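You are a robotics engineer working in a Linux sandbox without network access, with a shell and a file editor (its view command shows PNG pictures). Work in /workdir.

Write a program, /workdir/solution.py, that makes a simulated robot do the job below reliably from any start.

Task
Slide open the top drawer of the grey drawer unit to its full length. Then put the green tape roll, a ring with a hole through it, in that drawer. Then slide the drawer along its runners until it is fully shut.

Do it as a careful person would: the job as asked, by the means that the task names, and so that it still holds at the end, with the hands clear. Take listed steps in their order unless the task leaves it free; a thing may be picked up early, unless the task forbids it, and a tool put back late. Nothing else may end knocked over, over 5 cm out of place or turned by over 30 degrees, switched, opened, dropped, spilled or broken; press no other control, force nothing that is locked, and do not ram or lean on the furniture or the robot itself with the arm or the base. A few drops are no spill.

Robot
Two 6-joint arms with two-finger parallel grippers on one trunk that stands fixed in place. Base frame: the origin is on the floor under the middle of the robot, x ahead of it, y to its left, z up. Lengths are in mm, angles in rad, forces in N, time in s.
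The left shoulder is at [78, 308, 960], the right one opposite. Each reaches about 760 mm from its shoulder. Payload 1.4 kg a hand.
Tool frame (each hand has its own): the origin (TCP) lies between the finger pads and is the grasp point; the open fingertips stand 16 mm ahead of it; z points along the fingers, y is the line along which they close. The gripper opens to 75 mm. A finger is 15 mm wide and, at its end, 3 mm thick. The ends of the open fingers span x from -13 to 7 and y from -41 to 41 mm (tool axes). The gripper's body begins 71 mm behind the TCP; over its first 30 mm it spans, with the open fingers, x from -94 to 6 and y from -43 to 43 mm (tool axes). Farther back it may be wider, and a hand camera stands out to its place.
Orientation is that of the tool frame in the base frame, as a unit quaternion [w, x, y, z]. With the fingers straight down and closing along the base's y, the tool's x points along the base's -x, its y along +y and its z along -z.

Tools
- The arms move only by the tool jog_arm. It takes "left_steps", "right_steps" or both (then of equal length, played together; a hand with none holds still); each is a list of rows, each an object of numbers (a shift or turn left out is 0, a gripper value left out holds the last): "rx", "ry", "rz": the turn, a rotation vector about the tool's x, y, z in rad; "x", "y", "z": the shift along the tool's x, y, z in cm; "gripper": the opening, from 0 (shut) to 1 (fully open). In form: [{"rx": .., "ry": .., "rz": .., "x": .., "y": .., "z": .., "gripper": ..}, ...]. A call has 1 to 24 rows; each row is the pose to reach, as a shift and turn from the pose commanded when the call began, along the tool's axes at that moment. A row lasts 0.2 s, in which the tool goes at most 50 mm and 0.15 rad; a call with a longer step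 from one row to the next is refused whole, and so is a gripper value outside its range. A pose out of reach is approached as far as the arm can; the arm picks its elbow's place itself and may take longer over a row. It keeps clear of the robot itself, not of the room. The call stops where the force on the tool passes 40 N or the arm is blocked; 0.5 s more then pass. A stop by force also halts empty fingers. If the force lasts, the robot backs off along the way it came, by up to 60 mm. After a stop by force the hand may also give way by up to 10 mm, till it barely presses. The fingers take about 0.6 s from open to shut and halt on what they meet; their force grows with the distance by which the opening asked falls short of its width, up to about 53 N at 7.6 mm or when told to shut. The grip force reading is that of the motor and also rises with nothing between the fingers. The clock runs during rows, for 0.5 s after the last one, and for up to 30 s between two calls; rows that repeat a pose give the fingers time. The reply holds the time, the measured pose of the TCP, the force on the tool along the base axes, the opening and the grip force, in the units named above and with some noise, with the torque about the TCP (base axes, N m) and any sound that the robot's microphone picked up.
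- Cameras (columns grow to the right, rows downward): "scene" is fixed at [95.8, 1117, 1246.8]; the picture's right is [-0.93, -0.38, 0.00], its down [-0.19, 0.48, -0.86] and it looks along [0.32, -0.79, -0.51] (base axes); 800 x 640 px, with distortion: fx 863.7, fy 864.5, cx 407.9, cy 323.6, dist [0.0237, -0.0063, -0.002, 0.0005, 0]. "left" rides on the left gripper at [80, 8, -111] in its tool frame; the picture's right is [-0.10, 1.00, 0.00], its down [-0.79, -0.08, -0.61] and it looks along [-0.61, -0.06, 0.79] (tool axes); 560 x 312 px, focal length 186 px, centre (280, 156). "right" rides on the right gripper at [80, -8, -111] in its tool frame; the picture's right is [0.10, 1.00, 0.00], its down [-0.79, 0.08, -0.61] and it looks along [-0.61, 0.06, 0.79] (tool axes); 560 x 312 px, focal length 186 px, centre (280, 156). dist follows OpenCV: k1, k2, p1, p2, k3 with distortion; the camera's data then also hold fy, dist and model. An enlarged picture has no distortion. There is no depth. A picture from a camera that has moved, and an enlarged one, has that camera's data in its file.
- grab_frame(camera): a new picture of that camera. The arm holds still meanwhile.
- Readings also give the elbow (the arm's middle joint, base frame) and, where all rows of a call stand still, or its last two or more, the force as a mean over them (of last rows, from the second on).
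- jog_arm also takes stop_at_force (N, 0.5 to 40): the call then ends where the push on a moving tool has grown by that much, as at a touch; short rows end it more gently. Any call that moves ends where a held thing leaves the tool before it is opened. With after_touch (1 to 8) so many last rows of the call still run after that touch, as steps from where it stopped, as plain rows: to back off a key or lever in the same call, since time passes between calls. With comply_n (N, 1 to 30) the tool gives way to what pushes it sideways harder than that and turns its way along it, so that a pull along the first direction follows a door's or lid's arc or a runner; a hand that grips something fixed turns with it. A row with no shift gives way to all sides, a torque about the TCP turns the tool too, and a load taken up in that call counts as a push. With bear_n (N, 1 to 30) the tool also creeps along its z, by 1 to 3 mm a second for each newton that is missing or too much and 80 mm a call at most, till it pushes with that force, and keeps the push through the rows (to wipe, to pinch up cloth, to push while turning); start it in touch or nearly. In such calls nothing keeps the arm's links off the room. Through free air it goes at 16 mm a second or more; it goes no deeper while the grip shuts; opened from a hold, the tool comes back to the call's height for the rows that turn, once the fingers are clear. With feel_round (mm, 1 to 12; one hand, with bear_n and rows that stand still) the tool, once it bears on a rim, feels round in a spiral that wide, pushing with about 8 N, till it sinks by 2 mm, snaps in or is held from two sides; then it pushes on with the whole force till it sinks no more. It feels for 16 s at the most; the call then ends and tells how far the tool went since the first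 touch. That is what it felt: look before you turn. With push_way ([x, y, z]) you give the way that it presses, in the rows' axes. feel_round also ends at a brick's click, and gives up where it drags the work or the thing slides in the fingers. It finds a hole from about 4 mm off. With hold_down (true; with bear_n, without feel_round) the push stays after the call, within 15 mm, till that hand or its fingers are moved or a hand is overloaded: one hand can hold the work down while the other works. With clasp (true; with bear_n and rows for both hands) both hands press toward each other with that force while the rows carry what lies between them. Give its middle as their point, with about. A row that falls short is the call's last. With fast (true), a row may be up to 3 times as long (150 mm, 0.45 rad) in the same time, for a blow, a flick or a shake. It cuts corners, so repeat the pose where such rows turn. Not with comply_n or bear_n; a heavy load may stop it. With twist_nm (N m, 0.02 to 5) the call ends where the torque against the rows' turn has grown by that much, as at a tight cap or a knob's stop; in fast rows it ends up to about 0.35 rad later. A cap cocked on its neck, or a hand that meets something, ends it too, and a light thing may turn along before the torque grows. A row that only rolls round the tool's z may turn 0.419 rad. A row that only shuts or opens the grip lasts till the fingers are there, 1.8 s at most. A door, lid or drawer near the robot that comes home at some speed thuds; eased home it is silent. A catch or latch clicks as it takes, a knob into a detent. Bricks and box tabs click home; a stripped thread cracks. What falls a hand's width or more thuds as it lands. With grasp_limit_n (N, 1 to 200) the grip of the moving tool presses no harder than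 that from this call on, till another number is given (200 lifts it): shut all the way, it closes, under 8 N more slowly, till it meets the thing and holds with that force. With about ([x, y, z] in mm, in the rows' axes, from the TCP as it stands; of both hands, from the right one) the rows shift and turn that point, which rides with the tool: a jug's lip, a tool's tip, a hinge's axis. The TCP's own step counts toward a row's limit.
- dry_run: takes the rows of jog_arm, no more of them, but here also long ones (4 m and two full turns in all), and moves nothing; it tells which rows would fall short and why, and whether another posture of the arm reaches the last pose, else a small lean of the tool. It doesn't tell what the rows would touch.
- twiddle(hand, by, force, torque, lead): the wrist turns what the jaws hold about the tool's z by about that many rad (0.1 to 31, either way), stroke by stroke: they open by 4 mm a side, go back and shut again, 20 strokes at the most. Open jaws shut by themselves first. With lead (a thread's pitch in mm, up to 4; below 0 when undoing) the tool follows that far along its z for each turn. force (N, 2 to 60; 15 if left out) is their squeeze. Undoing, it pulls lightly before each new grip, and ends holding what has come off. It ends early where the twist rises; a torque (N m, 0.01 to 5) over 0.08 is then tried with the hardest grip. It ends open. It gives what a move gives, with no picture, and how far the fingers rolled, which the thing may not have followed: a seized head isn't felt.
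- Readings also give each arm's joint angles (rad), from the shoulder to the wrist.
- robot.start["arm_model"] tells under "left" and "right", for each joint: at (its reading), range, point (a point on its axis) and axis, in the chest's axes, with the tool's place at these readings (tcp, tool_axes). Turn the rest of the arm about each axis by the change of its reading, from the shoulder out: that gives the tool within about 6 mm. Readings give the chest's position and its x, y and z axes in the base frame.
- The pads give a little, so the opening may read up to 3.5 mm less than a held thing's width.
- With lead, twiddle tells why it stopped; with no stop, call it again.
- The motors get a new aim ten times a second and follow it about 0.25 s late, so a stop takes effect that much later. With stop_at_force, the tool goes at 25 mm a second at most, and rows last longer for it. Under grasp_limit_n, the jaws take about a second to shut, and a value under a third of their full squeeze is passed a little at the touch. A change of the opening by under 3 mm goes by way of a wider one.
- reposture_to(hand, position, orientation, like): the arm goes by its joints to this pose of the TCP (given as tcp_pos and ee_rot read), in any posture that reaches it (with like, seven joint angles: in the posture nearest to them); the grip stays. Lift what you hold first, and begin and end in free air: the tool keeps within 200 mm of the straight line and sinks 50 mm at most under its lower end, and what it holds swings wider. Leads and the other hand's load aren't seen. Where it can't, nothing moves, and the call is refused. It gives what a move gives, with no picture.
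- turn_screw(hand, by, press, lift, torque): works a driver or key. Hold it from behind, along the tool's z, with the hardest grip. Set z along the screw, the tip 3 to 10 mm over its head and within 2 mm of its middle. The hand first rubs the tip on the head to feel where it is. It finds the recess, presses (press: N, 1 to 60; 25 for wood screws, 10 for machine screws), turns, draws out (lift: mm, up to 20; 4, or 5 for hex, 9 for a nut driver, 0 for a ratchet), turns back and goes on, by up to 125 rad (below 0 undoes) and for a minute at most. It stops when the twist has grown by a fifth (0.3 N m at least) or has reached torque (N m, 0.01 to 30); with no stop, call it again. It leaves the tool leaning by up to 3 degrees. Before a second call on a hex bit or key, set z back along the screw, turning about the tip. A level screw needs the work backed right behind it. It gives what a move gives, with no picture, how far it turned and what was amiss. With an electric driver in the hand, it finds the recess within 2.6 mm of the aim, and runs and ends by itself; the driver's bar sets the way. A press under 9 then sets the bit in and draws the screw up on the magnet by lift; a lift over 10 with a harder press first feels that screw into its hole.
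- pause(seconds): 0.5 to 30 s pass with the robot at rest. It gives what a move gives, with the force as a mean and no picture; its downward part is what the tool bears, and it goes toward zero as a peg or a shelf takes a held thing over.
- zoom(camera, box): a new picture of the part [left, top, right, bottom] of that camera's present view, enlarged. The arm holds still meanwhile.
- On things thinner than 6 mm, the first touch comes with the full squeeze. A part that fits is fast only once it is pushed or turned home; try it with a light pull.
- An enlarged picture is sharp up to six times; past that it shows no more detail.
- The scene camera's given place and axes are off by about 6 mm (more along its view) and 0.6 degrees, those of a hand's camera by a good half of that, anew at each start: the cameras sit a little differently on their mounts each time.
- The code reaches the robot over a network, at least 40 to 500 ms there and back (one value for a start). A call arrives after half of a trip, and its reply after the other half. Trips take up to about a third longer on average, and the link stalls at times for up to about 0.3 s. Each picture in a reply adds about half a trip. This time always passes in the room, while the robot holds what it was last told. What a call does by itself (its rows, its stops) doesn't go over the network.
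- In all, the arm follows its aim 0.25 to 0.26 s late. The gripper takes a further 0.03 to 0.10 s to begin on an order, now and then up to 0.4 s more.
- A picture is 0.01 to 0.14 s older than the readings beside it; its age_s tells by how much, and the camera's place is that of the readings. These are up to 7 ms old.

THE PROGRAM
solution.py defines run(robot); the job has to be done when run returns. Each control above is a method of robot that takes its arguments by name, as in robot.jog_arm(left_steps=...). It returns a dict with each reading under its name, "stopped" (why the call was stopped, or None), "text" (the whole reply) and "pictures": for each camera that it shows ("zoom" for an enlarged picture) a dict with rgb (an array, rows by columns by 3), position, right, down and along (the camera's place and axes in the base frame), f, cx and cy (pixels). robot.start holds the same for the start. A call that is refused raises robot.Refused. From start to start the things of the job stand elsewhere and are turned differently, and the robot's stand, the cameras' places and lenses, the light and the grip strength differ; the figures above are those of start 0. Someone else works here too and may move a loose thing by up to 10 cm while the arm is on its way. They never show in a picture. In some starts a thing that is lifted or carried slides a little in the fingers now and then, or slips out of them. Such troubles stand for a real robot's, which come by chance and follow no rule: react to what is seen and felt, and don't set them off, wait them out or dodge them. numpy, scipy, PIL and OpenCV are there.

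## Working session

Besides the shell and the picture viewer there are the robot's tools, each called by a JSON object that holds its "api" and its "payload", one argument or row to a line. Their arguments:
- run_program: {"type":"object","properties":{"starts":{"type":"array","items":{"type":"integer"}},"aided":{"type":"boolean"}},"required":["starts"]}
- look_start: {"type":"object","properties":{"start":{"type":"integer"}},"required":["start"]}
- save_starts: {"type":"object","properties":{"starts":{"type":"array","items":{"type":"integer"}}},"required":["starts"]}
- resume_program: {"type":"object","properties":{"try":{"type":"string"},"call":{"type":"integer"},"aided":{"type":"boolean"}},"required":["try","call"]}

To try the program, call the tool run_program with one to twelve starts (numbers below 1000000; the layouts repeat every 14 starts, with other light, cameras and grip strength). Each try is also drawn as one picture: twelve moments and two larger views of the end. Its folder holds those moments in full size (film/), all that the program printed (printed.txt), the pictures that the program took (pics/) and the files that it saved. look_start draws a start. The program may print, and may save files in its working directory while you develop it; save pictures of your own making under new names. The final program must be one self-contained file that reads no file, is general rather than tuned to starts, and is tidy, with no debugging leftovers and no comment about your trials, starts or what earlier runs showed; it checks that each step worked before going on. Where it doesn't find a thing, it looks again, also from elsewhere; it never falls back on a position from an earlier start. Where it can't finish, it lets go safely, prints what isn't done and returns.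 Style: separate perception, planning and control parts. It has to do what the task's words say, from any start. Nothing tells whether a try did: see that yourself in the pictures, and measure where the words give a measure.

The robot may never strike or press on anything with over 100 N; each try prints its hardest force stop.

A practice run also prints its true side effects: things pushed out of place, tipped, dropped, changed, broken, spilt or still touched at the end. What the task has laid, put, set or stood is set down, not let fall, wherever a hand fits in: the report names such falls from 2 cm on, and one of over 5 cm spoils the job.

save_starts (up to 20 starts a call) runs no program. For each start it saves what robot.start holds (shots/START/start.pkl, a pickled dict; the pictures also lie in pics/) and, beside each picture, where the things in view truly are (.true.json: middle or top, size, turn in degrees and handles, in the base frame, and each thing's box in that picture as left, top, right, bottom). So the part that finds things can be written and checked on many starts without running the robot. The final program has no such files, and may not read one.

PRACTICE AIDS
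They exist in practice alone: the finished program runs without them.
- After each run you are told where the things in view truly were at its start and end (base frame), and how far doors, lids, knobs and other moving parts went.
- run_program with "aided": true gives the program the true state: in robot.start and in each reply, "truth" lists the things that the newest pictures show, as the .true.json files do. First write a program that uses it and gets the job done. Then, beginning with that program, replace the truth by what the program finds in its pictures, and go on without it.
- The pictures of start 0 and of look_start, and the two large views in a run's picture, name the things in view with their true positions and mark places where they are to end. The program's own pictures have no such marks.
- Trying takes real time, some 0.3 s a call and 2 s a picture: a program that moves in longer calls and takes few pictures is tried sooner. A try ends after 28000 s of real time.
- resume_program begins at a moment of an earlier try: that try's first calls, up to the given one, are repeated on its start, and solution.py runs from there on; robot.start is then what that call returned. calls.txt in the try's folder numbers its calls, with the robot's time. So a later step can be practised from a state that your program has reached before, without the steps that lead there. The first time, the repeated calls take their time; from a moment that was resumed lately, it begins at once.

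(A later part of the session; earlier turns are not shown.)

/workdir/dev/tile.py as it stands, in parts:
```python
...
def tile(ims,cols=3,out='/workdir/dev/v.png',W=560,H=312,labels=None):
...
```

{"api": "run_program", "payload": {
  "starts": [406,407,408,409,410,411,412,413,414,415,416,417],
  "aided": false
}}

```text
start 406: the program ran to its end; ended at 229 s after 143 calls; force stops 0; side effects: none; picture: runs/043_start406/film.png
truly, at the start (base frame, mm): top drawer unit drawer middle [647.0, 435.0, 503.0], slid to 0.0 (shut 0.0, open 455.0); insulating tape middle [508.0, 539.0, 609.0], turned -120.0 degrees; pliers middle [158.0, 615.0, 758.0], turned 15.0 degrees; parts scale middle [-7.0, 467.0, 759.0], turned -45.0 degrees; test key middle [267.0, 755.0, 769.0], slid to -0.0 (shut 0.0, open 2.0)
truly, at the end (base frame, mm): top drawer unit drawer middle [647.0, 435.0, 503.0], slid to 0.0 (shut 0.0, open 455.0); insulating tape middle [692.0, 598.0, 500.0], turned -120.0 degrees; pliers middle [158.0, 615.0, 758.0], turned 15.0 degrees; parts scale middle [-7.0, 467.0, 759.0], turned -45.0 degrees; test key middle [267.0, 755.0, 769.0], slid to -0.0 (shut 0.0, open 2.0)
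truly, parts that move: top drawer unit drawer slides from 0 (shut) to 455 (open) mm: 0 at the start, 0 to 455 on the way, 0 at the end; test key slides from 0 (shut) to 2 (open) mm: -0 at the start, -0 to -0 on the way, -0 at the end; middle drawer unit drawer slides from 0 (shut) to 455 (open) mm: 0 at the start, 0 to 0 on the way, 0 at the end
Done: find the drawer unit
Done: open the top drawer fully
Done: put the green tape roll in the drawer
Done: shut the drawer

start 407: the program ran to its end; ended at 214 s after 141 calls; force stops 0; side effects: none; picture: runs/043_start407/film.png
truly, at the start (base frame, mm): top drawer unit drawer middle [647.0, 435.0, 503.0], slid to 0.0 (shut 0.0, open 455.0); insulating tape middle [622.0, 450.0, 609.0], turned 59.0 degrees; pliers middle [158.0, 615.0, 758.0], turned 15.0 degrees; parts scale middle [-7.0, 467.0, 759.0], turned -45.0 degrees; pencil middle [322.0, 781.0, 754.0], turned -37.0 degrees
truly, at the end (base frame, mm): top drawer unit drawer middle [647.0, 435.0, 503.0], slid to 0.0 (shut 0.0, open 455.0); insulating tape middle [815.0, 503.0, 500.0], turned 61.0 degrees; pliers middle [158.0, 615.0, 758.0], turned 15.0 degrees; parts scale middle [-7.0, 467.0, 759.0], turned -45.0 degrees; cell tester middle [233.0, 763.0, 759.0], turned -45.0 degrees; pencil middle [322.0, 781.0, 754.0], turned -37.0 degrees
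truly, parts that move: top drawer unit drawer slides from 0 (shut) to 455 (open) mm: 0 at the start, 0 to 455 on the way, 0 at the end; middle drawer unit drawer slides from 0 (shut) to 455 (open) mm: 0 at the start, 0 to 0 on the way, 0 at the end
Done: find the drawer unit
Done: open the top drawer fully
Done: put the green tape roll in the drawer
Done: shut the drawer

start 408: the program ran to its end; ended at 230 s after 149 calls; force stops 0; side effects: none; picture: runs/043_start408/film.png
truly, at the start (base frame, mm): top drawer unit drawer middle [611.0, 399.0, 503.0], slid to 0.0 (shut 0.0, open 455.0); insulating tape middle [639.0, 550.0, 609.0], turned -12.0 degrees; parts scale middle [-42.0, 431.0, 759.0], turned -45.0 degrees; pencil middle [286.0, 746.0, 754.0], turned -37.0 degrees
truly, at the end (base frame, mm): top drawer unit drawer middle [611.0, 399.0, 503.0], slid to 0.0 (shut 0.0, open 455.0); parts scale middle [-42.0, 431.0, 759.0], turned -45.0 degrees; cell tester middle [197.0, 728.0, 759.0], turned -45.0 degrees; pencil middle [286.0, 746.0, 754.0], turned -37.0 degrees
truly, parts that move: top drawer unit drawer slides from 0 (shut) to 455 (open) mm: 0 at the start, 0 to 414.5 on the way, 0 at the end; middle drawer unit drawer slides from 0 (shut) to 455 (open) mm: 0 at the start, 0 to 0 on the way, 0 at the end; test key slides from 0 (shut) to 2 (open) mm: -0 at the start, -0 to -0 on the way, -0 at the end
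Done: find the drawer unit
  the robot's column stops the drawer about 413 of 455 mm out
Done: open the top drawer fully
  the roll is not where it was seen
Done: put the green tape roll in the drawer
Done: shut the drawer

start 409: the program ran to its end; ended at 227 s after 116 calls; force stops 0; side effects: none; picture: runs/043_start409/film.png
truly, at the start (base frame, mm): top drawer unit drawer middle [611.0, 470.0, 503.0], slid to 0.0 (shut 0.0, open 455.0); insulating tape middle [463.0, 450.0, 609.0], turned -106.0 degrees; pliers middle [123.0, 650.0, 758.0], turned 15.0 degrees; parts scale tare button middle [-64.0, 402.0, 769.0], slid to -0.0 (shut 0.0, open 2.0); parts scale middle [-42.0, 502.0, 759.0], turned -45.0 degrees; test key middle [232.0, 791.0, 769.0], slid to -0.0 (shut 0.0, open 2.0); cell tester middle [197.0, 798.0, 759.0], turned -45.0 degrees
truly, at the end (base frame, mm): top drawer unit drawer middle [611.0, 470.0, 503.0], slid to 0.0 (shut 0.0, open 455.0); insulating tape middle [724.0, 508.0, 500.0], turned -113.0 degrees; pliers middle [123.0, 650.0, 758.0], turned 15.0 degrees; parts scale tare button middle [-64.0, 402.0, 769.0], slid to -0.0 (shut 0.0, open 2.0); parts scale middle [-42.0, 502.0, 759.0], turned -45.0 degrees; test key middle [232.0, 791.0, 769.0], slid to -0.0 (shut 0.0, open 2.0); cell tester middle [197.0, 798.0, 759.0], turned -45.0 degrees
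truly, parts that move: top drawer unit drawer slides from 0 (shut) to 455 (open) mm: 0 at the start, 0 to 434.5 on the way, 0 at the end; parts scale tare button slides from 0 (shut) to 2 (open) mm: -0 at the start, -0 to -0 on the way, -0 at the end; test key slides from 0 (shut) to 2 (open) mm: -0 at the start, -0 to -0 on the way, -0 at the end; middle drawer unit drawer slides from 0 (shut) to 455 (open) mm: 0 at the start, 0 to 0 on the way, 0 at the end
Done: find the drawer unit
  the robot's column stops the drawer about 439 of 455 mm out
Done: open the top drawer fully
Done: put the green tape roll in the drawer
Done: shut the drawer

start 410: the program ran to its end; ended at 240 s after 141 calls; force stops 0; side effects: none; picture: runs/043_start410/film.png
truly, at the start (base frame, mm): top drawer unit drawer middle [647.0, 435.0, 503.0], slid to 0.0 (shut 0.0, open 455.0); insulating tape middle [549.0, 534.0, 609.0], turned -94.0 degrees; pliers middle [158.0, 615.0, 758.0], turned 15.0 degrees; test key middle [267.0, 755.0, 769.0], slid to -0.0 (shut 0.0, open 2.0); pencil middle [322.0, 781.0, 754.0], turned -37.0 degrees; cell tester middle [233.0, 763.0, 759.0], turned -45.0 degrees; parts scale middle [-7.0, 467.0, 759.0], turned -45.0 degrees; pen pot middle [410.0, 820.0, 799.0], turned -45.0 degrees
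truly, at the end (base frame, mm): top drawer unit drawer middle [647.0, 435.0, 503.0], slid to 0.0 (shut 0.0, open 455.0); insulating tape middle [692.0, 597.0, 500.0], turned -95.0 degrees; pliers middle [158.0, 615.0, 758.0], turned 15.0 degrees; test key middle [267.0, 755.0, 769.0], slid to -0.0 (shut 0.0, open 2.0); pencil middle [322.0, 781.0, 754.0], turned -37.0 degrees; cell tester middle [233.0, 763.0, 759.0], turned -45.0 degrees; parts scale middle [-7.0, 467.0, 759.0], turned -45.0 degrees; pen pot middle [410.0, 820.0, 799.0], turned -45.0 degrees
truly, parts that move: top drawer unit drawer slides from 0 (shut) to 455 (open) mm: 0 at the start, 0 to 455 on the way, 0 at the end; test key slides from 0 (shut) to 2 (open) mm: -0 at the start, -0 to -0 on the way, -0 at the end; middle drawer unit drawer slides from 0 (shut) to 455 (open) mm: 0 at the start, 0 to 0 on the way, 0 at the end
Done: find the drawer unit
Done: open the top drawer fully
Done: put the green tape roll in the drawer
Done: shut the drawer

start 411: the program ran to its end; ended at 221 s after 148 calls; force stops 0; side effects: none; picture: runs/043_start411/film.png
truly, at the start (base frame, mm): top drawer unit drawer middle [647.0, 435.0, 503.0], slid to 0.0 (shut 0.0, open 455.0); insulating tape middle [575.0, 506.0, 609.0], turned 61.0 degrees; pliers middle [158.0, 615.0, 758.0], turned 15.0 degrees; parts scale middle [-7.0, 467.0, 759.0], turned -45.0 degrees; test key middle [267.0, 755.0, 769.0], slid to -0.0 (shut 0.0, open 2.0); cell tester middle [233.0, 763.0, 759.0], turned -45.0 degrees; pencil middle [322.0, 781.0, 754.0], turned -37.0 degrees
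truly, at the end (base frame, mm): top drawer unit drawer middle [647.0, 435.0, 503.0], slid to 0.1 (shut 0.0, open 455.0); insulating tape middle [708.0, 578.0, 500.0], turned 61.0 degrees; pliers middle [158.0, 615.0, 758.0], turned 15.0 degrees; parts scale middle [-7.0, 467.0, 759.0], turned -45.0 degrees; test key middle [267.0, 755.0, 769.0], slid to -0.0 (shut 0.0, open 2.0); cell tester middle [233.0, 763.0, 759.0], turned -45.0 degrees; pencil middle [322.0, 781.0, 754.0], turned -37.0 degrees
truly, parts that move: top drawer unit drawer slides from 0 (shut) to 455 (open) mm: 0 at the start, 0 to 455 on the way, 0.1 at the end; test key slides from 0 (shut) to 2 (open) mm: -0 at the start, -0 to -0 on the way, -0 at the end; middle drawer unit drawer slides from 0 (shut) to 455 (open) mm: 0 at the start, 0 to 0 on the way, 0 at the end
Done: find the drawer unit
Done: open the top drawer fully
  the roll lies farther off than it seemed
Done: put the green tape roll in the drawer
Done: shut the drawer

start 412: the program ran to its end; ended at 209 s after 124 calls; force stops 0; side effects: none; picture: runs/043_start412/film.png
truly, at the start (base frame, mm): top drawer unit drawer middle [611.0, 470.0, 503.0], slid to 0.0 (shut 0.0, open 455.0); insulating tape middle [670.0, 414.0, 609.0], turned 161.0 degrees; pliers middle [123.0, 650.0, 758.0], turned 15.0 degrees; parts scale middle [-42.0, 502.0, 759.0], turned -45.0 degrees; pen pot middle [375.0, 856.0, 799.0], turned -45.0 degrees
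truly, at the end (base frame, mm): top drawer unit drawer middle [611.0, 470.0, 503.0], slid to 0.0 (shut 0.0, open 455.0); insulating tape middle [683.0, 606.0, 500.0], turned 161.0 degrees; pliers middle [123.0, 650.0, 758.0], turned 15.0 degrees; pencil middle [286.0, 817.0, 754.0], turned -37.0 degrees; cell tester middle [197.0, 798.0, 759.0], turned -45.0 degrees; parts scale middle [-42.0, 502.0, 759.0], turned -45.0 degrees; pen pot middle [375.0, 856.0, 799.0], turned -45.0 degrees
truly, parts that move: top drawer unit drawer slides from 0 (shut) to 455 (open) mm: 0 at the start, 0 to 434.5 on the way, 0 at the end; middle drawer unit drawer slides from 0 (shut) to 455 (open) mm: 0 at the start, 0 to 0 on the way, 0 at the end
Done: find the drawer unit
  the robot's column stops the drawer about 428 of 455 mm out
Done: open the top drawer fully
Done: put the green tape roll in the drawer
Done: shut the drawer

start 413: the program ran to its end; ended at 257 s after 155 calls; force stops 0; side effects: none; picture: runs/043_start413/film.png
truly, at the start (base frame, mm): top drawer unit drawer middle [765.0, -50.0, 503.0], slid to 0.0 (shut 0.0, open 455.0); insulating tape middle [707.0, -76.0, 609.0], turned -124.0 degrees; parts scale tare button middle [239.0, 380.0, 769.0], slid to -0.0 (shut 0.0, open 2.0); parts scale middle [325.0, 435.0, 759.0], turned -90.0 degrees; pliers middle [547.0, 423.0, 758.0], turned -30.0 degrees
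truly, at the end (base frame, mm): top drawer unit drawer middle [765.0, -50.0, 503.0], slid to 0.0 (shut 0.0, open 455.0); insulating tape middle [907.0, -87.0, 500.0], turned -137.0 degrees; parts scale tare button middle [239.0, 380.0, 769.0], slid to -0.0 (shut 0.0, open 2.0); parts scale middle [325.0, 435.0, 759.0], turned -90.0 degrees; pliers middle [547.0, 423.0, 758.0], turned -30.0 degrees
truly, parts that move: top drawer unit drawer slides from 0 (shut) to 455 (open) mm: 0 at the start, 0 to 433 on the way, 0 at the end; parts scale tare button slides from 0 (shut) to 2 (open) mm: -0 at the start, -0 to -0 on the way, -0 at the end; middle drawer unit drawer slides from 0 (shut) to 455 (open) mm: 0 at the start, 0 to 0 on the way, 0 at the end
Done: find the drawer unit
  the robot's column stops the drawer about 432 of 455 mm out
Done: open the top drawer fully
Done: put the green tape roll in the drawer
Done: shut the drawer

start 414: the program ran to its end; ended at 210 s after 146 calls; force stops 0; side effects: none; picture: runs/043_start414/film.png
truly, at the start (base frame, mm): top drawer unit drawer middle [647.0, 435.0, 503.0], slid to 0.0 (shut 0.0, open 455.0); insulating tape middle [531.0, 535.0, 609.0], turned 87.0 degrees; pliers middle [158.0, 615.0, 758.0], turned 15.0 degrees; parts scale middle [-7.0, 467.0, 759.0], turned -45.0 degrees; cell tester middle [233.0, 763.0, 759.0], turned -45.0 degrees; pencil middle [322.0, 781.0, 754.0], turned -37.0 degrees
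truly, at the end (base frame, mm): top drawer unit drawer middle [647.0, 435.0, 503.0], slid to 0.0 (shut 0.0, open 455.0); insulating tape middle [783.0, 506.0, 500.0], turned 87.0 degrees; pliers middle [158.0, 615.0, 758.0], turned 15.0 degrees; parts scale middle [-7.0, 467.0, 759.0], turned -45.0 degrees; cell tester middle [233.0, 763.0, 759.0], turned -45.0 degrees; pencil middle [322.0, 781.0, 754.0], turned -37.0 degrees
truly, parts that move: top drawer unit drawer slides from 0 (shut) to 455 (open) mm: 0 at the start, 0 to 455 on the way, 0 at the end; middle drawer unit drawer slides from 0 (shut) to 455 (open) mm: 0 at the start, 0 to 0 on the way, 0 at the end
Done: find the drawer unit
Done: open the top drawer fully
Done: put the green tape roll in the drawer
Done: shut the drawer

start 415: the program ran to its end; ended at 253 s after 161 calls; force stops 0; side effects: none; picture: runs/043_start415/film.png
truly, at the start (base frame, mm): top drawer unit drawer middle [815.0, -100.0, 503.0], slid to 0.0 (shut 0.0, open 455.0); insulating tape middle [702.0, -43.0, 609.0], turned -52.0 degrees; parts scale tare button middle [289.0, 330.0, 769.0], slid to -0.0 (shut 0.0, open 2.0); parts scale middle [375.0, 385.0, 759.0], turned -90.0 degrees; pliers middle [597.0, 373.0, 758.0], turned -30.0 degrees
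truly, at the end (base frame, mm): top drawer unit drawer middle [814.0, -100.0, 503.0], slid to 0.3 (shut 0.0, open 455.0); parts scale tare button middle [289.0, 330.0, 769.0], slid to -0.0 (shut 0.0, open 2.0); parts scale middle [375.0, 385.0, 759.0], turned -90.0 degrees; pliers middle [597.0, 373.0, 758.0], turned -30.0 degrees
truly, parts that move: top drawer unit drawer slides from 0 (shut) to 455 (open) mm: 0 at the start, 0 to 455 on the way, 0.3 at the end; parts scale tare button slides from 0 (shut) to 2 (open) mm: -0 at the start, -0 to -0 on the way, -0 at the end; middle drawer unit drawer slides from 0 (shut) to 455 (open) mm: 0 at the start, 0 to 0 on the way, 0 at the end
Done: find the drawer unit
Done: open the top drawer fully
Done: put the green tape roll in the drawer
Done: shut the drawer

start 416: the program ran to its end; ended at 208 s after 139 calls; force stops 0; side effects: none; picture: runs/043_start416/film.png
truly, at the start (base frame, mm): top drawer unit drawer middle [647.0, 435.0, 503.0], slid to 0.0 (shut 0.0, open 455.0); insulating tape middle [662.0, 417.0, 609.0], turned 89.0 degrees; parts scale middle [-7.0, 467.0, 759.0], turned -45.0 degrees
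truly, at the end (base frame, mm): top drawer unit drawer middle [647.0, 435.0, 503.0], slid to 0.0 (shut 0.0, open 455.0); insulating tape middle [843.0, 502.0, 500.0], turned 90.0 degrees; parts scale middle [-7.0, 467.0, 759.0], turned -45.0 degrees; cell tester middle [233.0, 763.0, 759.0], turned -45.0 degrees; pencil middle [322.0, 781.0, 754.0], turned -37.0 degrees
truly, parts that move: top drawer unit drawer slides from 0 (shut) to 455 (open) mm: 0 at the start, 0 to 455 on the way, 0 at the end; middle drawer unit drawer slides from 0 (shut) to 455 (open) mm: 0 at the start, 0 to 0 on the way, 0 at the end
Done: find the drawer unit
Done: open the top drawer fully
Done: put the green tape roll in the drawer
Done: shut the drawer

start 417: the program ran to its end; ended at 283 s after 147 calls; force stops 0; side effects: none; picture: runs/043_start417/film.png
truly, at the start (base frame, mm): top drawer unit drawer middle [647.0, 435.0, 503.0], slid to 0.0 (shut 0.0, open 455.0); insulating tape middle [695.0, 385.0, 609.0], turned -132.0 degrees; pliers middle [158.0, 615.0, 758.0], turned 15.0 degrees; test key middle [267.0, 755.0, 769.0], slid to -0.0 (shut 0.0, open 2.0); cell tester middle [233.0, 763.0, 759.0], turned -45.0 degrees; tester contact middle [201.0, 772.0, 763.0], slid to -0.0 (shut 0.0, open 3.0); pencil middle [322.0, 781.0, 754.0], turned -37.0 degrees; parts scale middle [-7.0, 467.0, 759.0], turned -45.0 degrees; pen pot middle [410.0, 820.0, 799.0], turned -45.0 degrees
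truly, at the end (base frame, mm): top drawer unit drawer middle [647.0, 435.0, 503.0], slid to 0.0 (shut 0.0, open 455.0); insulating tape middle [811.0, 521.0, 500.0], turned -114.0 degrees; pliers middle [158.0, 615.0, 758.0], turned 15.0 degrees; test key middle [267.0, 755.0, 769.0], slid to -0.0 (shut 0.0, open 2.0); cell tester middle [233.0, 763.0, 759.0], turned -45.0 degrees; tester contact middle [201.0, 772.0, 763.0], slid to -0.0 (shut 0.0, open 3.0); pencil middle [322.0, 781.0, 754.0], turned -37.0 degrees; parts scale middle [-7.0, 467.0, 759.0], turned -45.0 degrees; pen pot middle [410.0, 820.0, 799.0], turned -45.0 degrees; bench sponge middle [233.0, 969.0, 766.0]
truly, parts that move: top drawer unit drawer slides from 0 (shut) to 455 (open) mm: 0 at the start, 0 to 455 on the way, 0 at the end; test key slides from 0 (shut) to 2 (open) mm: -0 at the start, -0 to -0 on the way, -0 at the end; tester contact slides from 0 (shut) to 3 (open) mm: -0 at the start, -0 to -0 on the way, -0 at the end; middle drawer unit drawer slides from 0 (shut) to 455 (open) mm: 0 at the start, 0 to 0 on the way, 0 at the end
Done: find the drawer unit
Done: open the top drawer fully
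  the roll is not where it was seen
Done: put the green tape roll in the drawer
Done: shut the drawer
```

View /workdir/runs/043_start408/film.png

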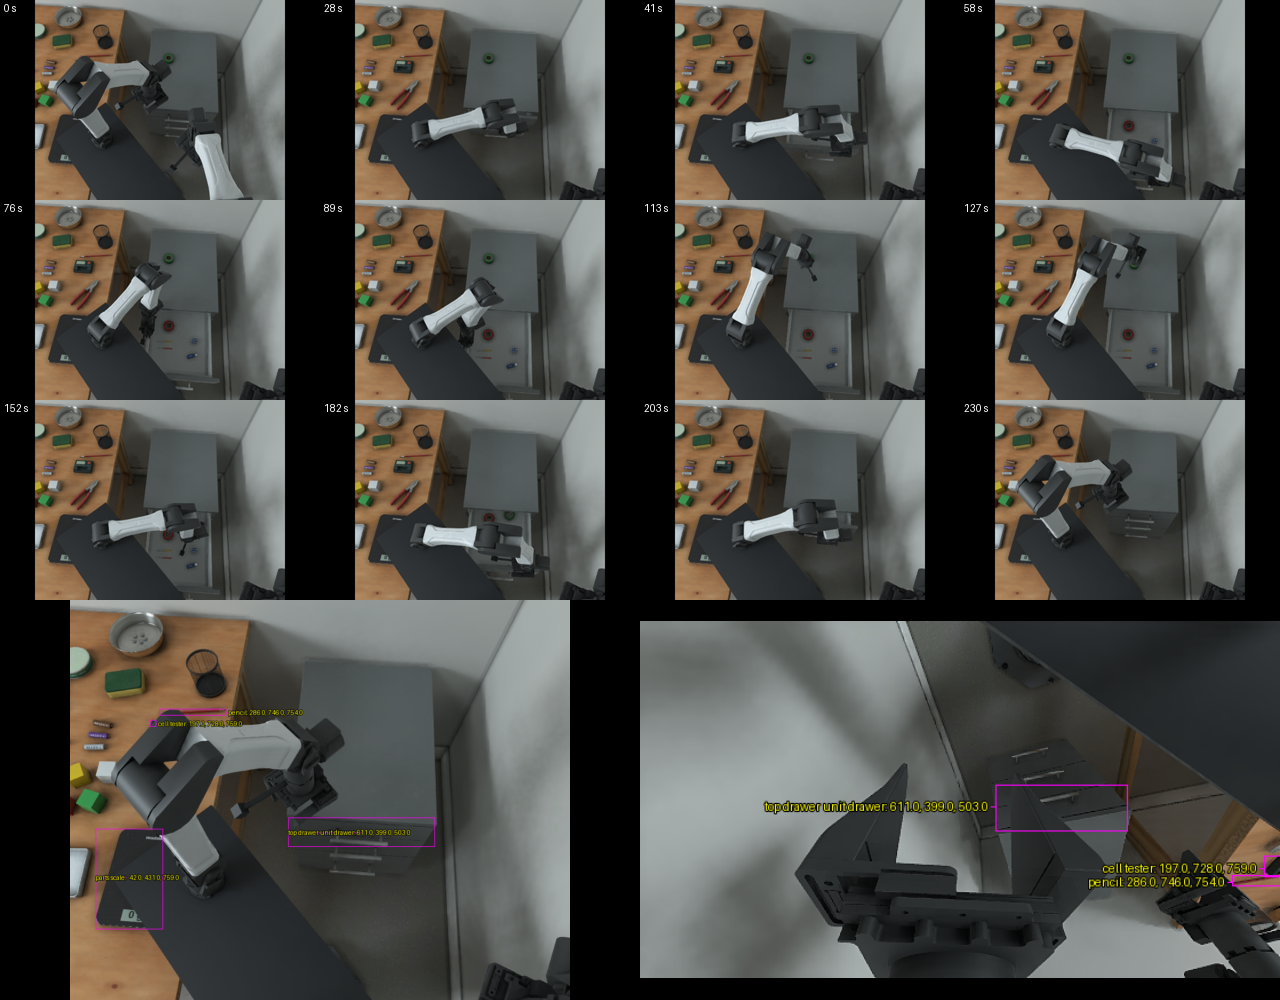

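View /workdir/runs/043_start415/film.png

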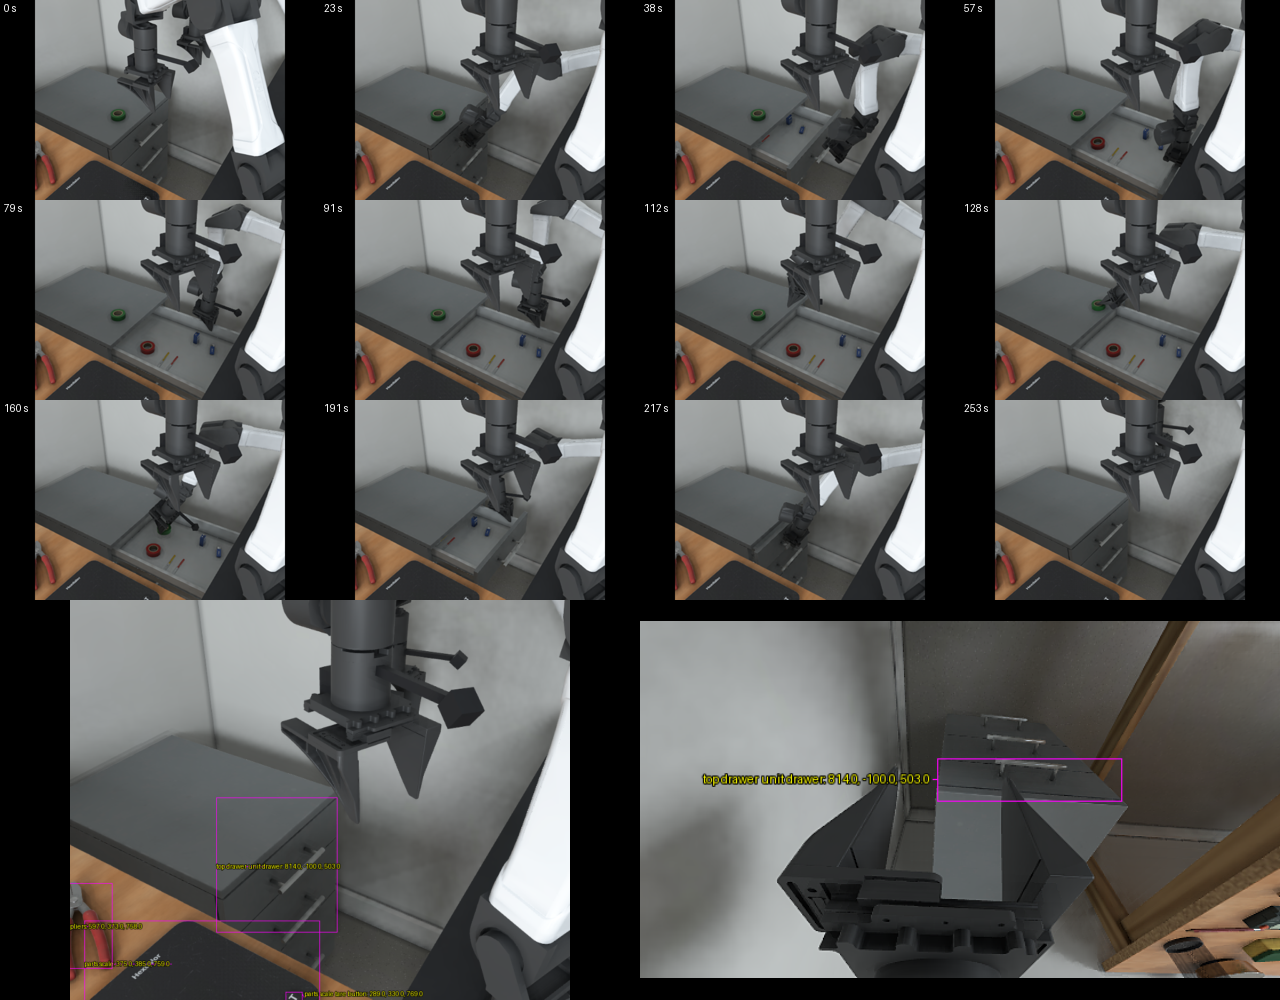

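{"api": "run_program", "payload": {
  "starts": [418,419,511,513,516,520,521,524,528,531,533,544],
  "aided": false
}}

```text
start 418: the program ran to its end; ended at 260 s after 158 calls; force stops 0; side effects: none; picture: runs/044_start418/film.png
truly, at the start (base frame, mm): top drawer unit drawer middle [815.0, -100.0, 503.0], slid to 0.0 (shut 0.0, open 455.0); insulating tape middle [708.0, -76.0, 609.0], turned 62.0 degrees; parts scale tare button middle [289.0, 330.0, 769.0], slid to -0.0 (shut 0.0, open 2.0); parts scale middle [375.0, 385.0, 759.0], turned -90.0 degrees; pliers middle [597.0, 373.0, 758.0], turned -30.0 degrees
truly, at the end (base frame, mm): top drawer unit drawer middle [815.0, -100.0, 503.0], slid to 0.0 (shut 0.0, open 455.0); parts scale tare button middle [289.0, 330.0, 769.0], slid to -0.0 (shut 0.0, open 2.0); parts scale middle [375.0, 385.0, 759.0], turned -90.0 degrees; pliers middle [597.0, 373.0, 758.0], turned -30.0 degrees
truly, parts that move: top drawer unit drawer slides from 0 (shut) to 455 (open) mm: 0 at the start, 0 to 455 on the way, 0 at the end; parts scale tare button slides from 0 (shut) to 2 (open) mm: -0 at the start, -0 to -0 on the way, -0 at the end; middle drawer unit drawer slides from 0 (shut) to 455 (open) mm: 0 at the start, 0 to 0 on the way, 0 at the end
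Done: find the drawer unit
Done: open the top drawer fully
Done: put the green tape roll in the drawer
Done: shut the drawer

start 419: the program ran to its end; ended at 221 s after 145 calls; force stops 0; side effects: none; picture: runs/044_start419/film.png
truly, at the start (base frame, mm): top drawer unit drawer middle [647.0, 435.0, 503.0], slid to 0.0 (shut 0.0, open 455.0); insulating tape middle [663.0, 432.0, 609.0], turned 146.0 degrees; pliers middle [158.0, 615.0, 758.0], turned 15.0 degrees; parts scale middle [-7.0, 467.0, 759.0], turned -45.0 degrees; cell tester middle [233.0, 763.0, 759.0], turned -45.0 degrees
truly, at the end (base frame, mm): top drawer unit drawer middle [647.0, 435.0, 503.0], slid to 0.0 (shut 0.0, open 455.0); insulating tape middle [738.0, 595.0, 500.0], turned 148.0 degrees; pliers middle [158.0, 615.0, 758.0], turned 15.0 degrees; parts scale middle [-7.0, 467.0, 759.0], turned -45.0 degrees; cell tester middle [233.0, 763.0, 759.0], turned -45.0 degrees; pencil middle [322.0, 781.0, 754.0], turned -37.0 degrees
truly, parts that move: top drawer unit drawer slides from 0 (shut) to 455 (open) mm: 0 at the start, 0 to 455 on the way, 0 at the end; middle drawer unit drawer slides from 0 (shut) to 455 (open) mm: 0 at the start, 0 to 0 on the way, 0 at the end
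Done: find the drawer unit
Done: open the top drawer fully
Done: put the green tape roll in the drawer
Done: shut the drawer

start 511: the program ran to its end; ended at 250 s after 157 calls; force stops 0; side effects: none; picture: runs/044_start511/film.png
truly, at the start (base frame, mm): top drawer unit drawer middle [765.0, -50.0, 503.0], slid to 0.0 (shut 0.0, open 455.0); insulating tape middle [707.0, -76.0, 609.0], turned -124.0 degrees; parts scale tare button middle [239.0, 380.0, 769.0], slid to -0.0 (shut 0.0, open 2.0); parts scale middle [325.0, 435.0, 759.0], turned -90.0 degrees; pliers middle [547.0, 423.0, 758.0], turned -30.0 degrees
truly, at the end (base frame, mm): top drawer unit drawer middle [765.0, -50.0, 503.0], slid to 0.0 (shut 0.0, open 455.0); parts scale tare button middle [239.0, 380.0, 769.0], slid to -0.0 (shut 0.0, open 2.0); parts scale middle [325.0, 435.0, 759.0], turned -90.0 degrees; pliers middle [547.0, 423.0, 758.0], turned -30.0 degrees
truly, parts that move: top drawer unit drawer slides from 0 (shut) to 455 (open) mm: 0 at the start, 0 to 433 on the way, 0 at the end; parts scale tare button slides from 0 (shut) to 2 (open) mm: -0 at the start, -0 to -0 on the way, -0 at the end; middle drawer unit drawer slides from 0 (shut) to 455 (open) mm: 0 at the start, 0 to 0 on the way, 0 at the end
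Done: find the drawer unit
  the robot's column stops the drawer about 432 of 455 mm out
Done: open the top drawer fully
Done: put the green tape roll in the drawer
Done: shut the drawer

start 513: the program ran to its end; ended at 251 s after 165 calls; force stops 0; side effects: none; picture: runs/044_start513/film.png
truly, at the start (base frame, mm): top drawer unit drawer middle [815.0, -100.0, 503.0], slid to 0.0 (shut 0.0, open 455.0); insulating tape middle [702.0, -43.0, 609.0], turned -52.0 degrees; parts scale tare button middle [289.0, 330.0, 769.0], slid to -0.0 (shut 0.0, open 2.0); parts scale middle [375.0, 385.0, 759.0], turned -90.0 degrees; pliers middle [597.0, 373.0, 758.0], turned -30.0 degrees
truly, at the end (base frame, mm): top drawer unit drawer middle [814.0, -100.0, 503.0], slid to 0.3 (shut 0.0, open 455.0); insulating tape middle [997.0, -149.0, 500.0], turned -66.0 degrees; parts scale tare button middle [289.0, 330.0, 769.0], slid to -0.0 (shut 0.0, open 2.0); parts scale middle [375.0, 385.0, 759.0], turned -90.0 degrees
truly, parts that move: top drawer unit drawer slides from 0 (shut) to 455 (open) mm: 0 at the start, 0 to 455 on the way, 0.3 at the end; parts scale tare button slides from 0 (shut) to 2 (open) mm: -0 at the start, -0 to -0 on the way, -0 at the end; middle drawer unit drawer slides from 0 (shut) to 455 (open) mm: 0 at the start, 0 to 0 on the way, 0 at the end
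Done: find the drawer unit
Done: open the top drawer fully
  the roll is not where it was seen
Done: put the green tape roll in the drawer
Done: shut the drawer

start 516: the program ran to its end; ended at 235 s after 139 calls; force stops 0; side effects: none; picture: runs/044_start516/film.png
truly, at the start (base frame, mm): top drawer unit drawer middle [815.0, -100.0, 503.0], slid to 0.0 (shut 0.0, open 455.0); insulating tape middle [708.0, -76.0, 609.0], turned 62.0 degrees; parts scale middle [375.0, 385.0, 759.0], turned -90.0 degrees; pliers middle [597.0, 373.0, 758.0], turned -30.0 degrees
truly, at the end (base frame, mm): top drawer unit drawer middle [814.0, -100.0, 503.0], slid to 0.8 (shut 0.0, open 455.0); insulating tape middle [1016.0, -145.0, 500.0], turned 46.0 degrees; parts scale middle [375.0, 385.0, 759.0], turned -90.0 degrees; pliers middle [597.0, 373.0, 758.0], turned -30.0 degrees
truly, parts that move: top drawer unit drawer slides from 0 (shut) to 455 (open) mm: 0 at the start, 0 to 455 on the way, 0.8 at the end; middle drawer unit drawer slides from 0 (shut) to 455 (open) mm: 0 at the start, 0 to 0 on the way, 0 at the end
Done: find the drawer unit
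Done: open the top drawer fully
Done: put the green tape roll in the drawer
Done: shut the drawer

start 520: the program ran to its end; ended at 241 s after 166 calls; force stops 0; side effects: none; picture: runs/044_start520/film.png
truly, at the start (base frame, mm): top drawer unit drawer middle [611.0, 400.0, 503.0], slid to 0.0 (shut 0.0, open 455.0); insulating tape middle [639.0, 550.0, 609.0], turned -12.0 degrees; pliers middle [123.0, 580.0, 758.0], turned 15.0 degrees; parts scale middle [-43.0, 431.0, 759.0], turned -45.0 degrees; test key middle [232.0, 720.0, 769.0], slid to -0.0 (shut 0.0, open 2.0); cell tester middle [197.0, 728.0, 759.0], turned -45.0 degrees; pencil middle [286.0, 746.0, 754.0], turned -37.0 degrees; pen pot middle [374.0, 785.0, 799.0], turned -45.0 degrees
truly, at the end (base frame, mm): top drawer unit drawer middle [611.0, 400.0, 503.0], slid to 0.0 (shut 0.0, open 455.0); pliers middle [123.0, 580.0, 758.0], turned 15.0 degrees; parts scale middle [-43.0, 431.0, 759.0], turned -45.0 degrees; test key middle [232.0, 720.0, 769.0], slid to -0.0 (shut 0.0, open 2.0); cell tester middle [197.0, 728.0, 759.0], turned -45.0 degrees; pencil middle [286.0, 746.0, 754.0], turned -37.0 degrees; pen pot middle [374.0, 785.0, 799.0], turned -45.0 degrees
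truly, parts that move: top drawer unit drawer slides from 0 (shut) to 455 (open) mm: 0 at the start, 0 to 414.5 on the way, 0 at the end; test key slides from 0 (shut) to 2 (open) mm: -0 at the start, -0 to -0 on the way, -0 at the end; middle drawer unit drawer slides from 0 (shut) to 455 (open) mm: 0 at the start, 0 to 0 on the way, 0 at the end
Done: find the drawer unit
  the robot's column stops the drawer about 407 of 455 mm out
Done: open the top drawer fully
Done: put the green tape roll in the drawer
Done: shut the drawer

start 521: the program ran to its end; ended at 223 s after 129 calls; force stops 0; side effects: none; picture: runs/044_start521/film.png
truly, at the start (base frame, mm): top drawer unit drawer middle [611.0, 470.0, 503.0], slid to 0.0 (shut 0.0, open 455.0); insulating tape middle [463.0, 450.0, 609.0], turned -106.0 degrees; parts scale middle [-42.0, 502.0, 759.0], turned -45.0 degrees
truly, at the end (base frame, mm): top drawer unit drawer middle [611.0, 470.0, 503.0], slid to 0.0 (shut 0.0, open 455.0); insulating tape middle [724.0, 508.0, 500.0], turned -106.0 degrees; pliers middle [123.0, 650.0, 758.0], turned 15.0 degrees; parts scale middle [-42.0, 502.0, 759.0], turned -45.0 degrees; cell tester middle [197.0, 798.0, 759.0], turned -45.0 degrees
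truly, parts that move: top drawer unit drawer slides from 0 (shut) to 455 (open) mm: 0 at the start, 0 to 434.5 on the way, 0 at the end; middle drawer unit drawer slides from 0 (shut) to 455 (open) mm: 0 at the start, 0 to 0 on the way, 0 at the end
Done: find the drawer unit
  the robot's column stops the drawer about 439 of 455 mm out
Done: open the top drawer fully
  the roll is not where it was seen
Done: put the green tape roll in the drawer
Done: shut the drawer

start 524: the program ran to its end; ended at 201 s after 124 calls; force stops 0; side effects: none; picture: runs/044_start524/film.png
truly, at the start (base frame, mm): top drawer unit drawer middle [611.0, 470.0, 503.0], slid to 0.0 (shut 0.0, open 455.0); insulating tape middle [670.0, 414.0, 609.0], turned 161.0 degrees
truly, at the end (base frame, mm): top drawer unit drawer middle [611.0, 470.0, 503.0], slid to 0.0 (shut 0.0, open 455.0); insulating tape middle [689.0, 595.0, 500.0], turned 161.0 degrees
truly, parts that move: top drawer unit drawer slides from 0 (shut) to 455 (open) mm: 0 at the start, 0 to 434.5 on the way, 0 at the end; middle drawer unit drawer slides from 0 (shut) to 455 (open) mm: 0 at the start, 0 to 0 on the way, 0 at the end
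Done: find the drawer unit
  the robot's column stops the drawer about 428 of 455 mm out
Done: open the top drawer fully
Done: put the green tape roll in the drawer
Done: shut the drawer

start 528: the program ran to its end; ended at 275 s after 141 calls; force stops 0; side effects: none; picture: runs/044_start528/film.png
truly, at the start (base frame, mm): top drawer unit drawer middle [647.0, 435.0, 503.0], slid to 0.0 (shut 0.0, open 455.0); insulating tape middle [662.0, 417.0, 609.0], turned 89.0 degrees; parts scale middle [-7.0, 467.0, 759.0], turned -45.0 degrees
truly, at the end (base frame, mm): top drawer unit drawer middle [647.0, 435.0, 503.0], slid to -0.0 (shut 0.0, open 455.0); insulating tape middle [844.0, 502.0, 500.0], turned 89.0 degrees; parts scale middle [-7.0, 467.0, 759.0], turned -45.0 degrees; cell tester middle [233.0, 763.0, 759.0], turned -45.0 degrees
truly, parts that move: top drawer unit drawer slides from 0 (shut) to 455 (open) mm: 0 at the start, 0 to 455 on the way, -0 at the end; middle drawer unit drawer slides from 0 (shut) to 455 (open) mm: 0 at the start, 0 to 0 on the way, 0 at the end
Done: find the drawer unit
Done: open the top drawer fully
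Done: put the green tape roll in the drawer
Done: shut the drawer

start 531: the program ran to its end; ended at 238 s after 141 calls; force stops 0; side effects: none; picture: runs/044_start531/film.png
truly, at the start (base frame, mm): top drawer unit drawer middle [647.0, 435.0, 503.0], slid to 0.0 (shut 0.0, open 455.0); insulating tape middle [662.0, 432.0, 609.0], turned 146.0 degrees; parts scale middle [-7.0, 467.0, 759.0], turned -45.0 degrees
truly, at the end (base frame, mm): top drawer unit drawer middle [647.0, 435.0, 503.0], slid to 0.0 (shut 0.0, open 455.0); insulating tape middle [735.0, 587.0, 500.0], turned 147.0 degrees; pliers middle [158.0, 615.0, 758.0], turned 15.0 degrees; parts scale middle [-7.0, 467.0, 759.0], turned -45.0 degrees; cell tester middle [232.0, 763.0, 759.0], turned -45.0 degrees
truly, parts that move: top drawer unit drawer slides from 0 (shut) to 455 (open) mm: 0 at the start, 0 to 455 on the way, 0 at the end; middle drawer unit drawer slides from 0 (shut) to 455 (open) mm: 0 at the start, 0 to 0 on the way, 0 at the end
Done: find the drawer unit
Done: open the top drawer fully
Done: put the green tape roll in the drawer
Done: shut the drawer

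start 533: the program ran to its end; ended at 247 s after 165 calls; force stops 0; side effects: none; picture: runs/044_start533/film.png
truly, at the start (base frame, mm): top drawer unit drawer middle [647.0, 435.0, 503.0], slid to 0.0 (shut 0.0, open 455.0); insulating tape middle [622.0, 450.0, 609.0], turned 59.0 degrees; pliers middle [158.0, 615.0, 758.0], turned 15.0 degrees; parts scale middle [-7.0, 467.0, 759.0], turned -45.0 degrees; test key middle [267.0, 755.0, 769.0], slid to -0.0 (shut 0.0, open 2.0); cell tester middle [233.0, 763.0, 759.0], turned -45.0 degrees; pencil middle [322.0, 781.0, 754.0], turned -37.0 degrees; small cube middle [64.0, 750.0, 770.0], turned -42.0 degrees
truly, at the end (base frame, mm): top drawer unit drawer middle [647.0, 435.0, 503.0], slid to 0.2 (shut 0.0, open 455.0); insulating tape middle [835.0, 525.0, 500.0], turned 57.0 degrees; pliers middle [158.0, 615.0, 758.0], turned 15.0 degrees; parts scale middle [-7.0, 467.0, 759.0], turned -45.0 degrees; test key middle [267.0, 755.0, 769.0], slid to -0.0 (shut 0.0, open 2.0); cell tester middle [233.0, 763.0, 759.0], turned -45.0 degrees; pencil middle [322.0, 781.0, 754.0], turned -37.0 degrees; small cube middle [64.0, 750.0, 770.0], turned -42.0 degrees
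truly, parts that move: top drawer unit drawer slides from 0 (shut) to 455 (open) mm: 0 at the start, 0 to 455 on the way, 0.2 at the end; test key slides from 0 (shut) to 2 (open) mm: -0 at the start, -0 to -0 on the way, -0 at the end; middle drawer unit drawer slides from 0 (shut) to 455 (open) mm: 0 at the start, 0 to 0 on the way, 0 at the end
Done: find the drawer unit
Done: open the top drawer fully
  the roll is not where it was seen
  the roll is not where it was seen
Done: put the green tape roll in the drawer
Done: shut the drawer

start 544: the program ran to its end; ended at 301 s after 157 calls; force stops 0; side effects: none; picture: runs/044_start544/film.png
truly, at the start (base frame, mm): top drawer unit drawer middle [815.0, -100.0, 503.0], slid to 0.0 (shut 0.0, open 455.0); insulating tape middle [708.0, -76.0, 609.0], turned 62.0 degrees; parts scale tare button middle [289.0, 330.0, 769.0], slid to -0.0 (shut 0.0, open 2.0); parts scale middle [375.0, 385.0, 759.0], turned -90.0 degrees; pliers middle [597.0, 373.0, 758.0], turned -30.0 degrees
truly, at the end (base frame, mm): top drawer unit drawer middle [815.0, -100.0, 503.0], slid to -0.0 (shut 0.0, open 455.0); insulating tape middle [1013.0, -147.0, 500.0], turned 47.0 degrees; parts scale tare button middle [289.0, 330.0, 769.0], slid to -0.0 (shut 0.0, open 2.0); parts scale middle [375.0, 385.0, 759.0], turned -90.0 degrees; pliers middle [597.0, 373.0, 758.0], turned -30.0 degrees
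truly, parts that move: top drawer unit drawer slides from 0 (shut) to 455 (open) mm: 0 at the start, 0 to 455 on the way, -0 at the end; parts scale tare button slides from 0 (shut) to 2 (open) mm: -0 at the start, -0 to -0 on the way, -0 at the end; middle drawer unit drawer slides from 0 (shut) to 455 (open) mm: 0 at the start, 0 to 0 on the way, 0 at the end
Done: find the drawer unit
Done: open the top drawer fully
Done: put the green tape roll in the drawer
Done: shut the drawer
```

```bash
cd /workdir; cat dev/tile.py; ls runs/043_start415/pics/*.png | tail -16
```

```text
import pickle,sys,numpy as np,cv2
def tile(ims,cols=3,out='/workdir/dev/v.png',W=560,H=312,labels=None):
    rows=(len(ims)+cols-1)//cols; o=np.zeros((rows*H,cols*W,3),np.uint8)
    for k,im in enumerate(ims):
        s=min(W/im.shape[1],H/im.shape[0])
        if s!=1: im=cv2.resize(im,None,fx=s,fy=s,interpolation=cv2.INTER_AREA if s<1 else cv2.INTER_CUBIC)
        im=np.ascontiguousarray(im[:H,:W]).copy()
        cv2.putText(im,str(labels[k] if labels else k),(4,18),0,0.55,(255,255,0),1,cv2.LINE_AA)
        o[k//cols*H:k//cols*H+im.shape[0],k%cols*W:k%cols*W+im.shape[1]]=im
    cv2.imwrite(out,o[:,:,::-1])
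if __name__=='__main__':
    S=pickle.load(open(sys.argv[1]+'/saved.pkl','rb'))
    ids=[int(x) for x in sys.argv[2:]] or range(len(S))
    tile([S[i]['pic']['rgb'] for i in ids],labels=['%d %s'%(i,S[i]['tag']) for i in ids])
runs/043_start415/pics/096_zoom.png
runs/043_start415/pics/101_zoom.png
runs/043_start415/pics/102_zoom.png
runs/043_start415/pics/105_zoom.png
runs/043_start415/pics/107_zoom.png
runs/043_start415/pics/115_zoom.png
runs/043_start415/pics/118_zoom.png
runs/043_start415/pics/119_zoom.png
runs/043_start415/pics/124_zoom.png
runs/043_start415/pics/128_zoom.png
runs/043_start415/pics/147_zoom.png
runs/043_start415/pics/150_zoom.png
runs/043_start415/pics/165_zoom.png
runs/043_start415/pics/168_zoom.png
runs/043_start415/pics/172_zoom.png
runs/043_start415/pics/186_zoom.png
```

```bash
cd /workdir; cat > dev/t26.py <<'EOF'
import glob,sys,cv2,numpy as np
sys.path.insert(0,'dev')
from tile import tile
ims=[];lab=[]
for r in ['043_start408','043_start415','044_start418','044_start511','044_start520']:
    got=[]
    for f in sorted(glob.glob(f'runs/{r}/pics/*_zoom.png')):
        im=cv2.imread(f)[:,:,::-1].astype(np.float32)
        b=cv2.GaussianBlur(im,(0,0),1)
        g=((b[...,1]-np.maximum(b[...,0],b[...,2]))/(b[...,1]+15)>0.16).sum()
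        if g>150: got.append((f,im.astype(np.uint8)))
    for f,im in got[-3:]: ims.append(im); lab.append(r[-3:]+' '+f[-12:-9])
tile(ims,labels=lab,W=480,H=268)
EOF
python3 dev/t26.py
```

```text
(no output)
```

View /workdir/dev/v.png

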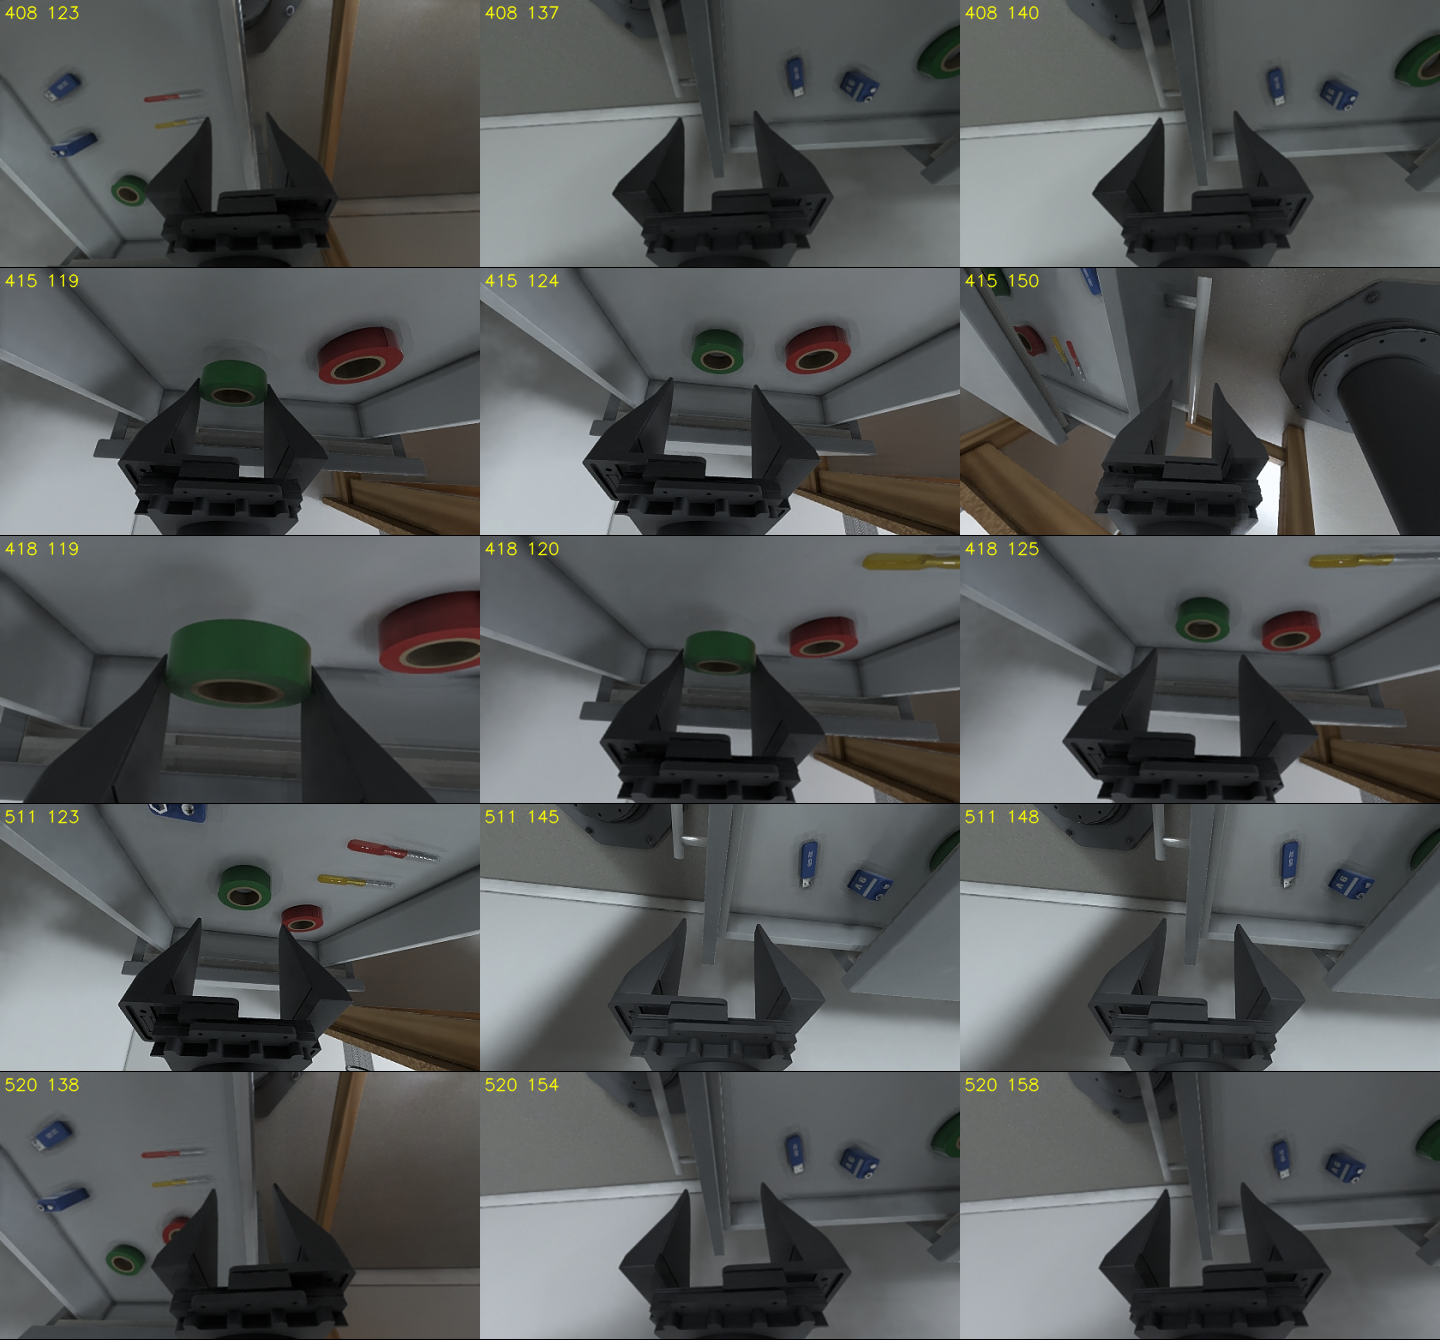

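```bash
cd /workdir; cmp solution.py runs/044_start544/solution.py && cmp solution.py runs/043_start406/solution.py && echo same; grep -n -E "^import|^from" solution.py; grep -c -E "truth|pickle|_log\(" solution.py; grep -l "roll is not where\|farther off" runs/04[34]_*/printed.txt | wc -l; grep -l "column stops" runs/04[34]_*/printed.txt | wc -l; grep -L "Done: shut the drawer" runs/04[34]_*/printed.txt | wc -l
```

```text
same
9:import itertools
10:import re
11:from collections import Counter
12:from dataclasses import dataclass
14:import cv2
15:import numpy as np
16:from scipy import ndimage
17:from scipy.optimize import least_squares
18:from scipy.spatial.transform import Rotation
0
6
8
0
```

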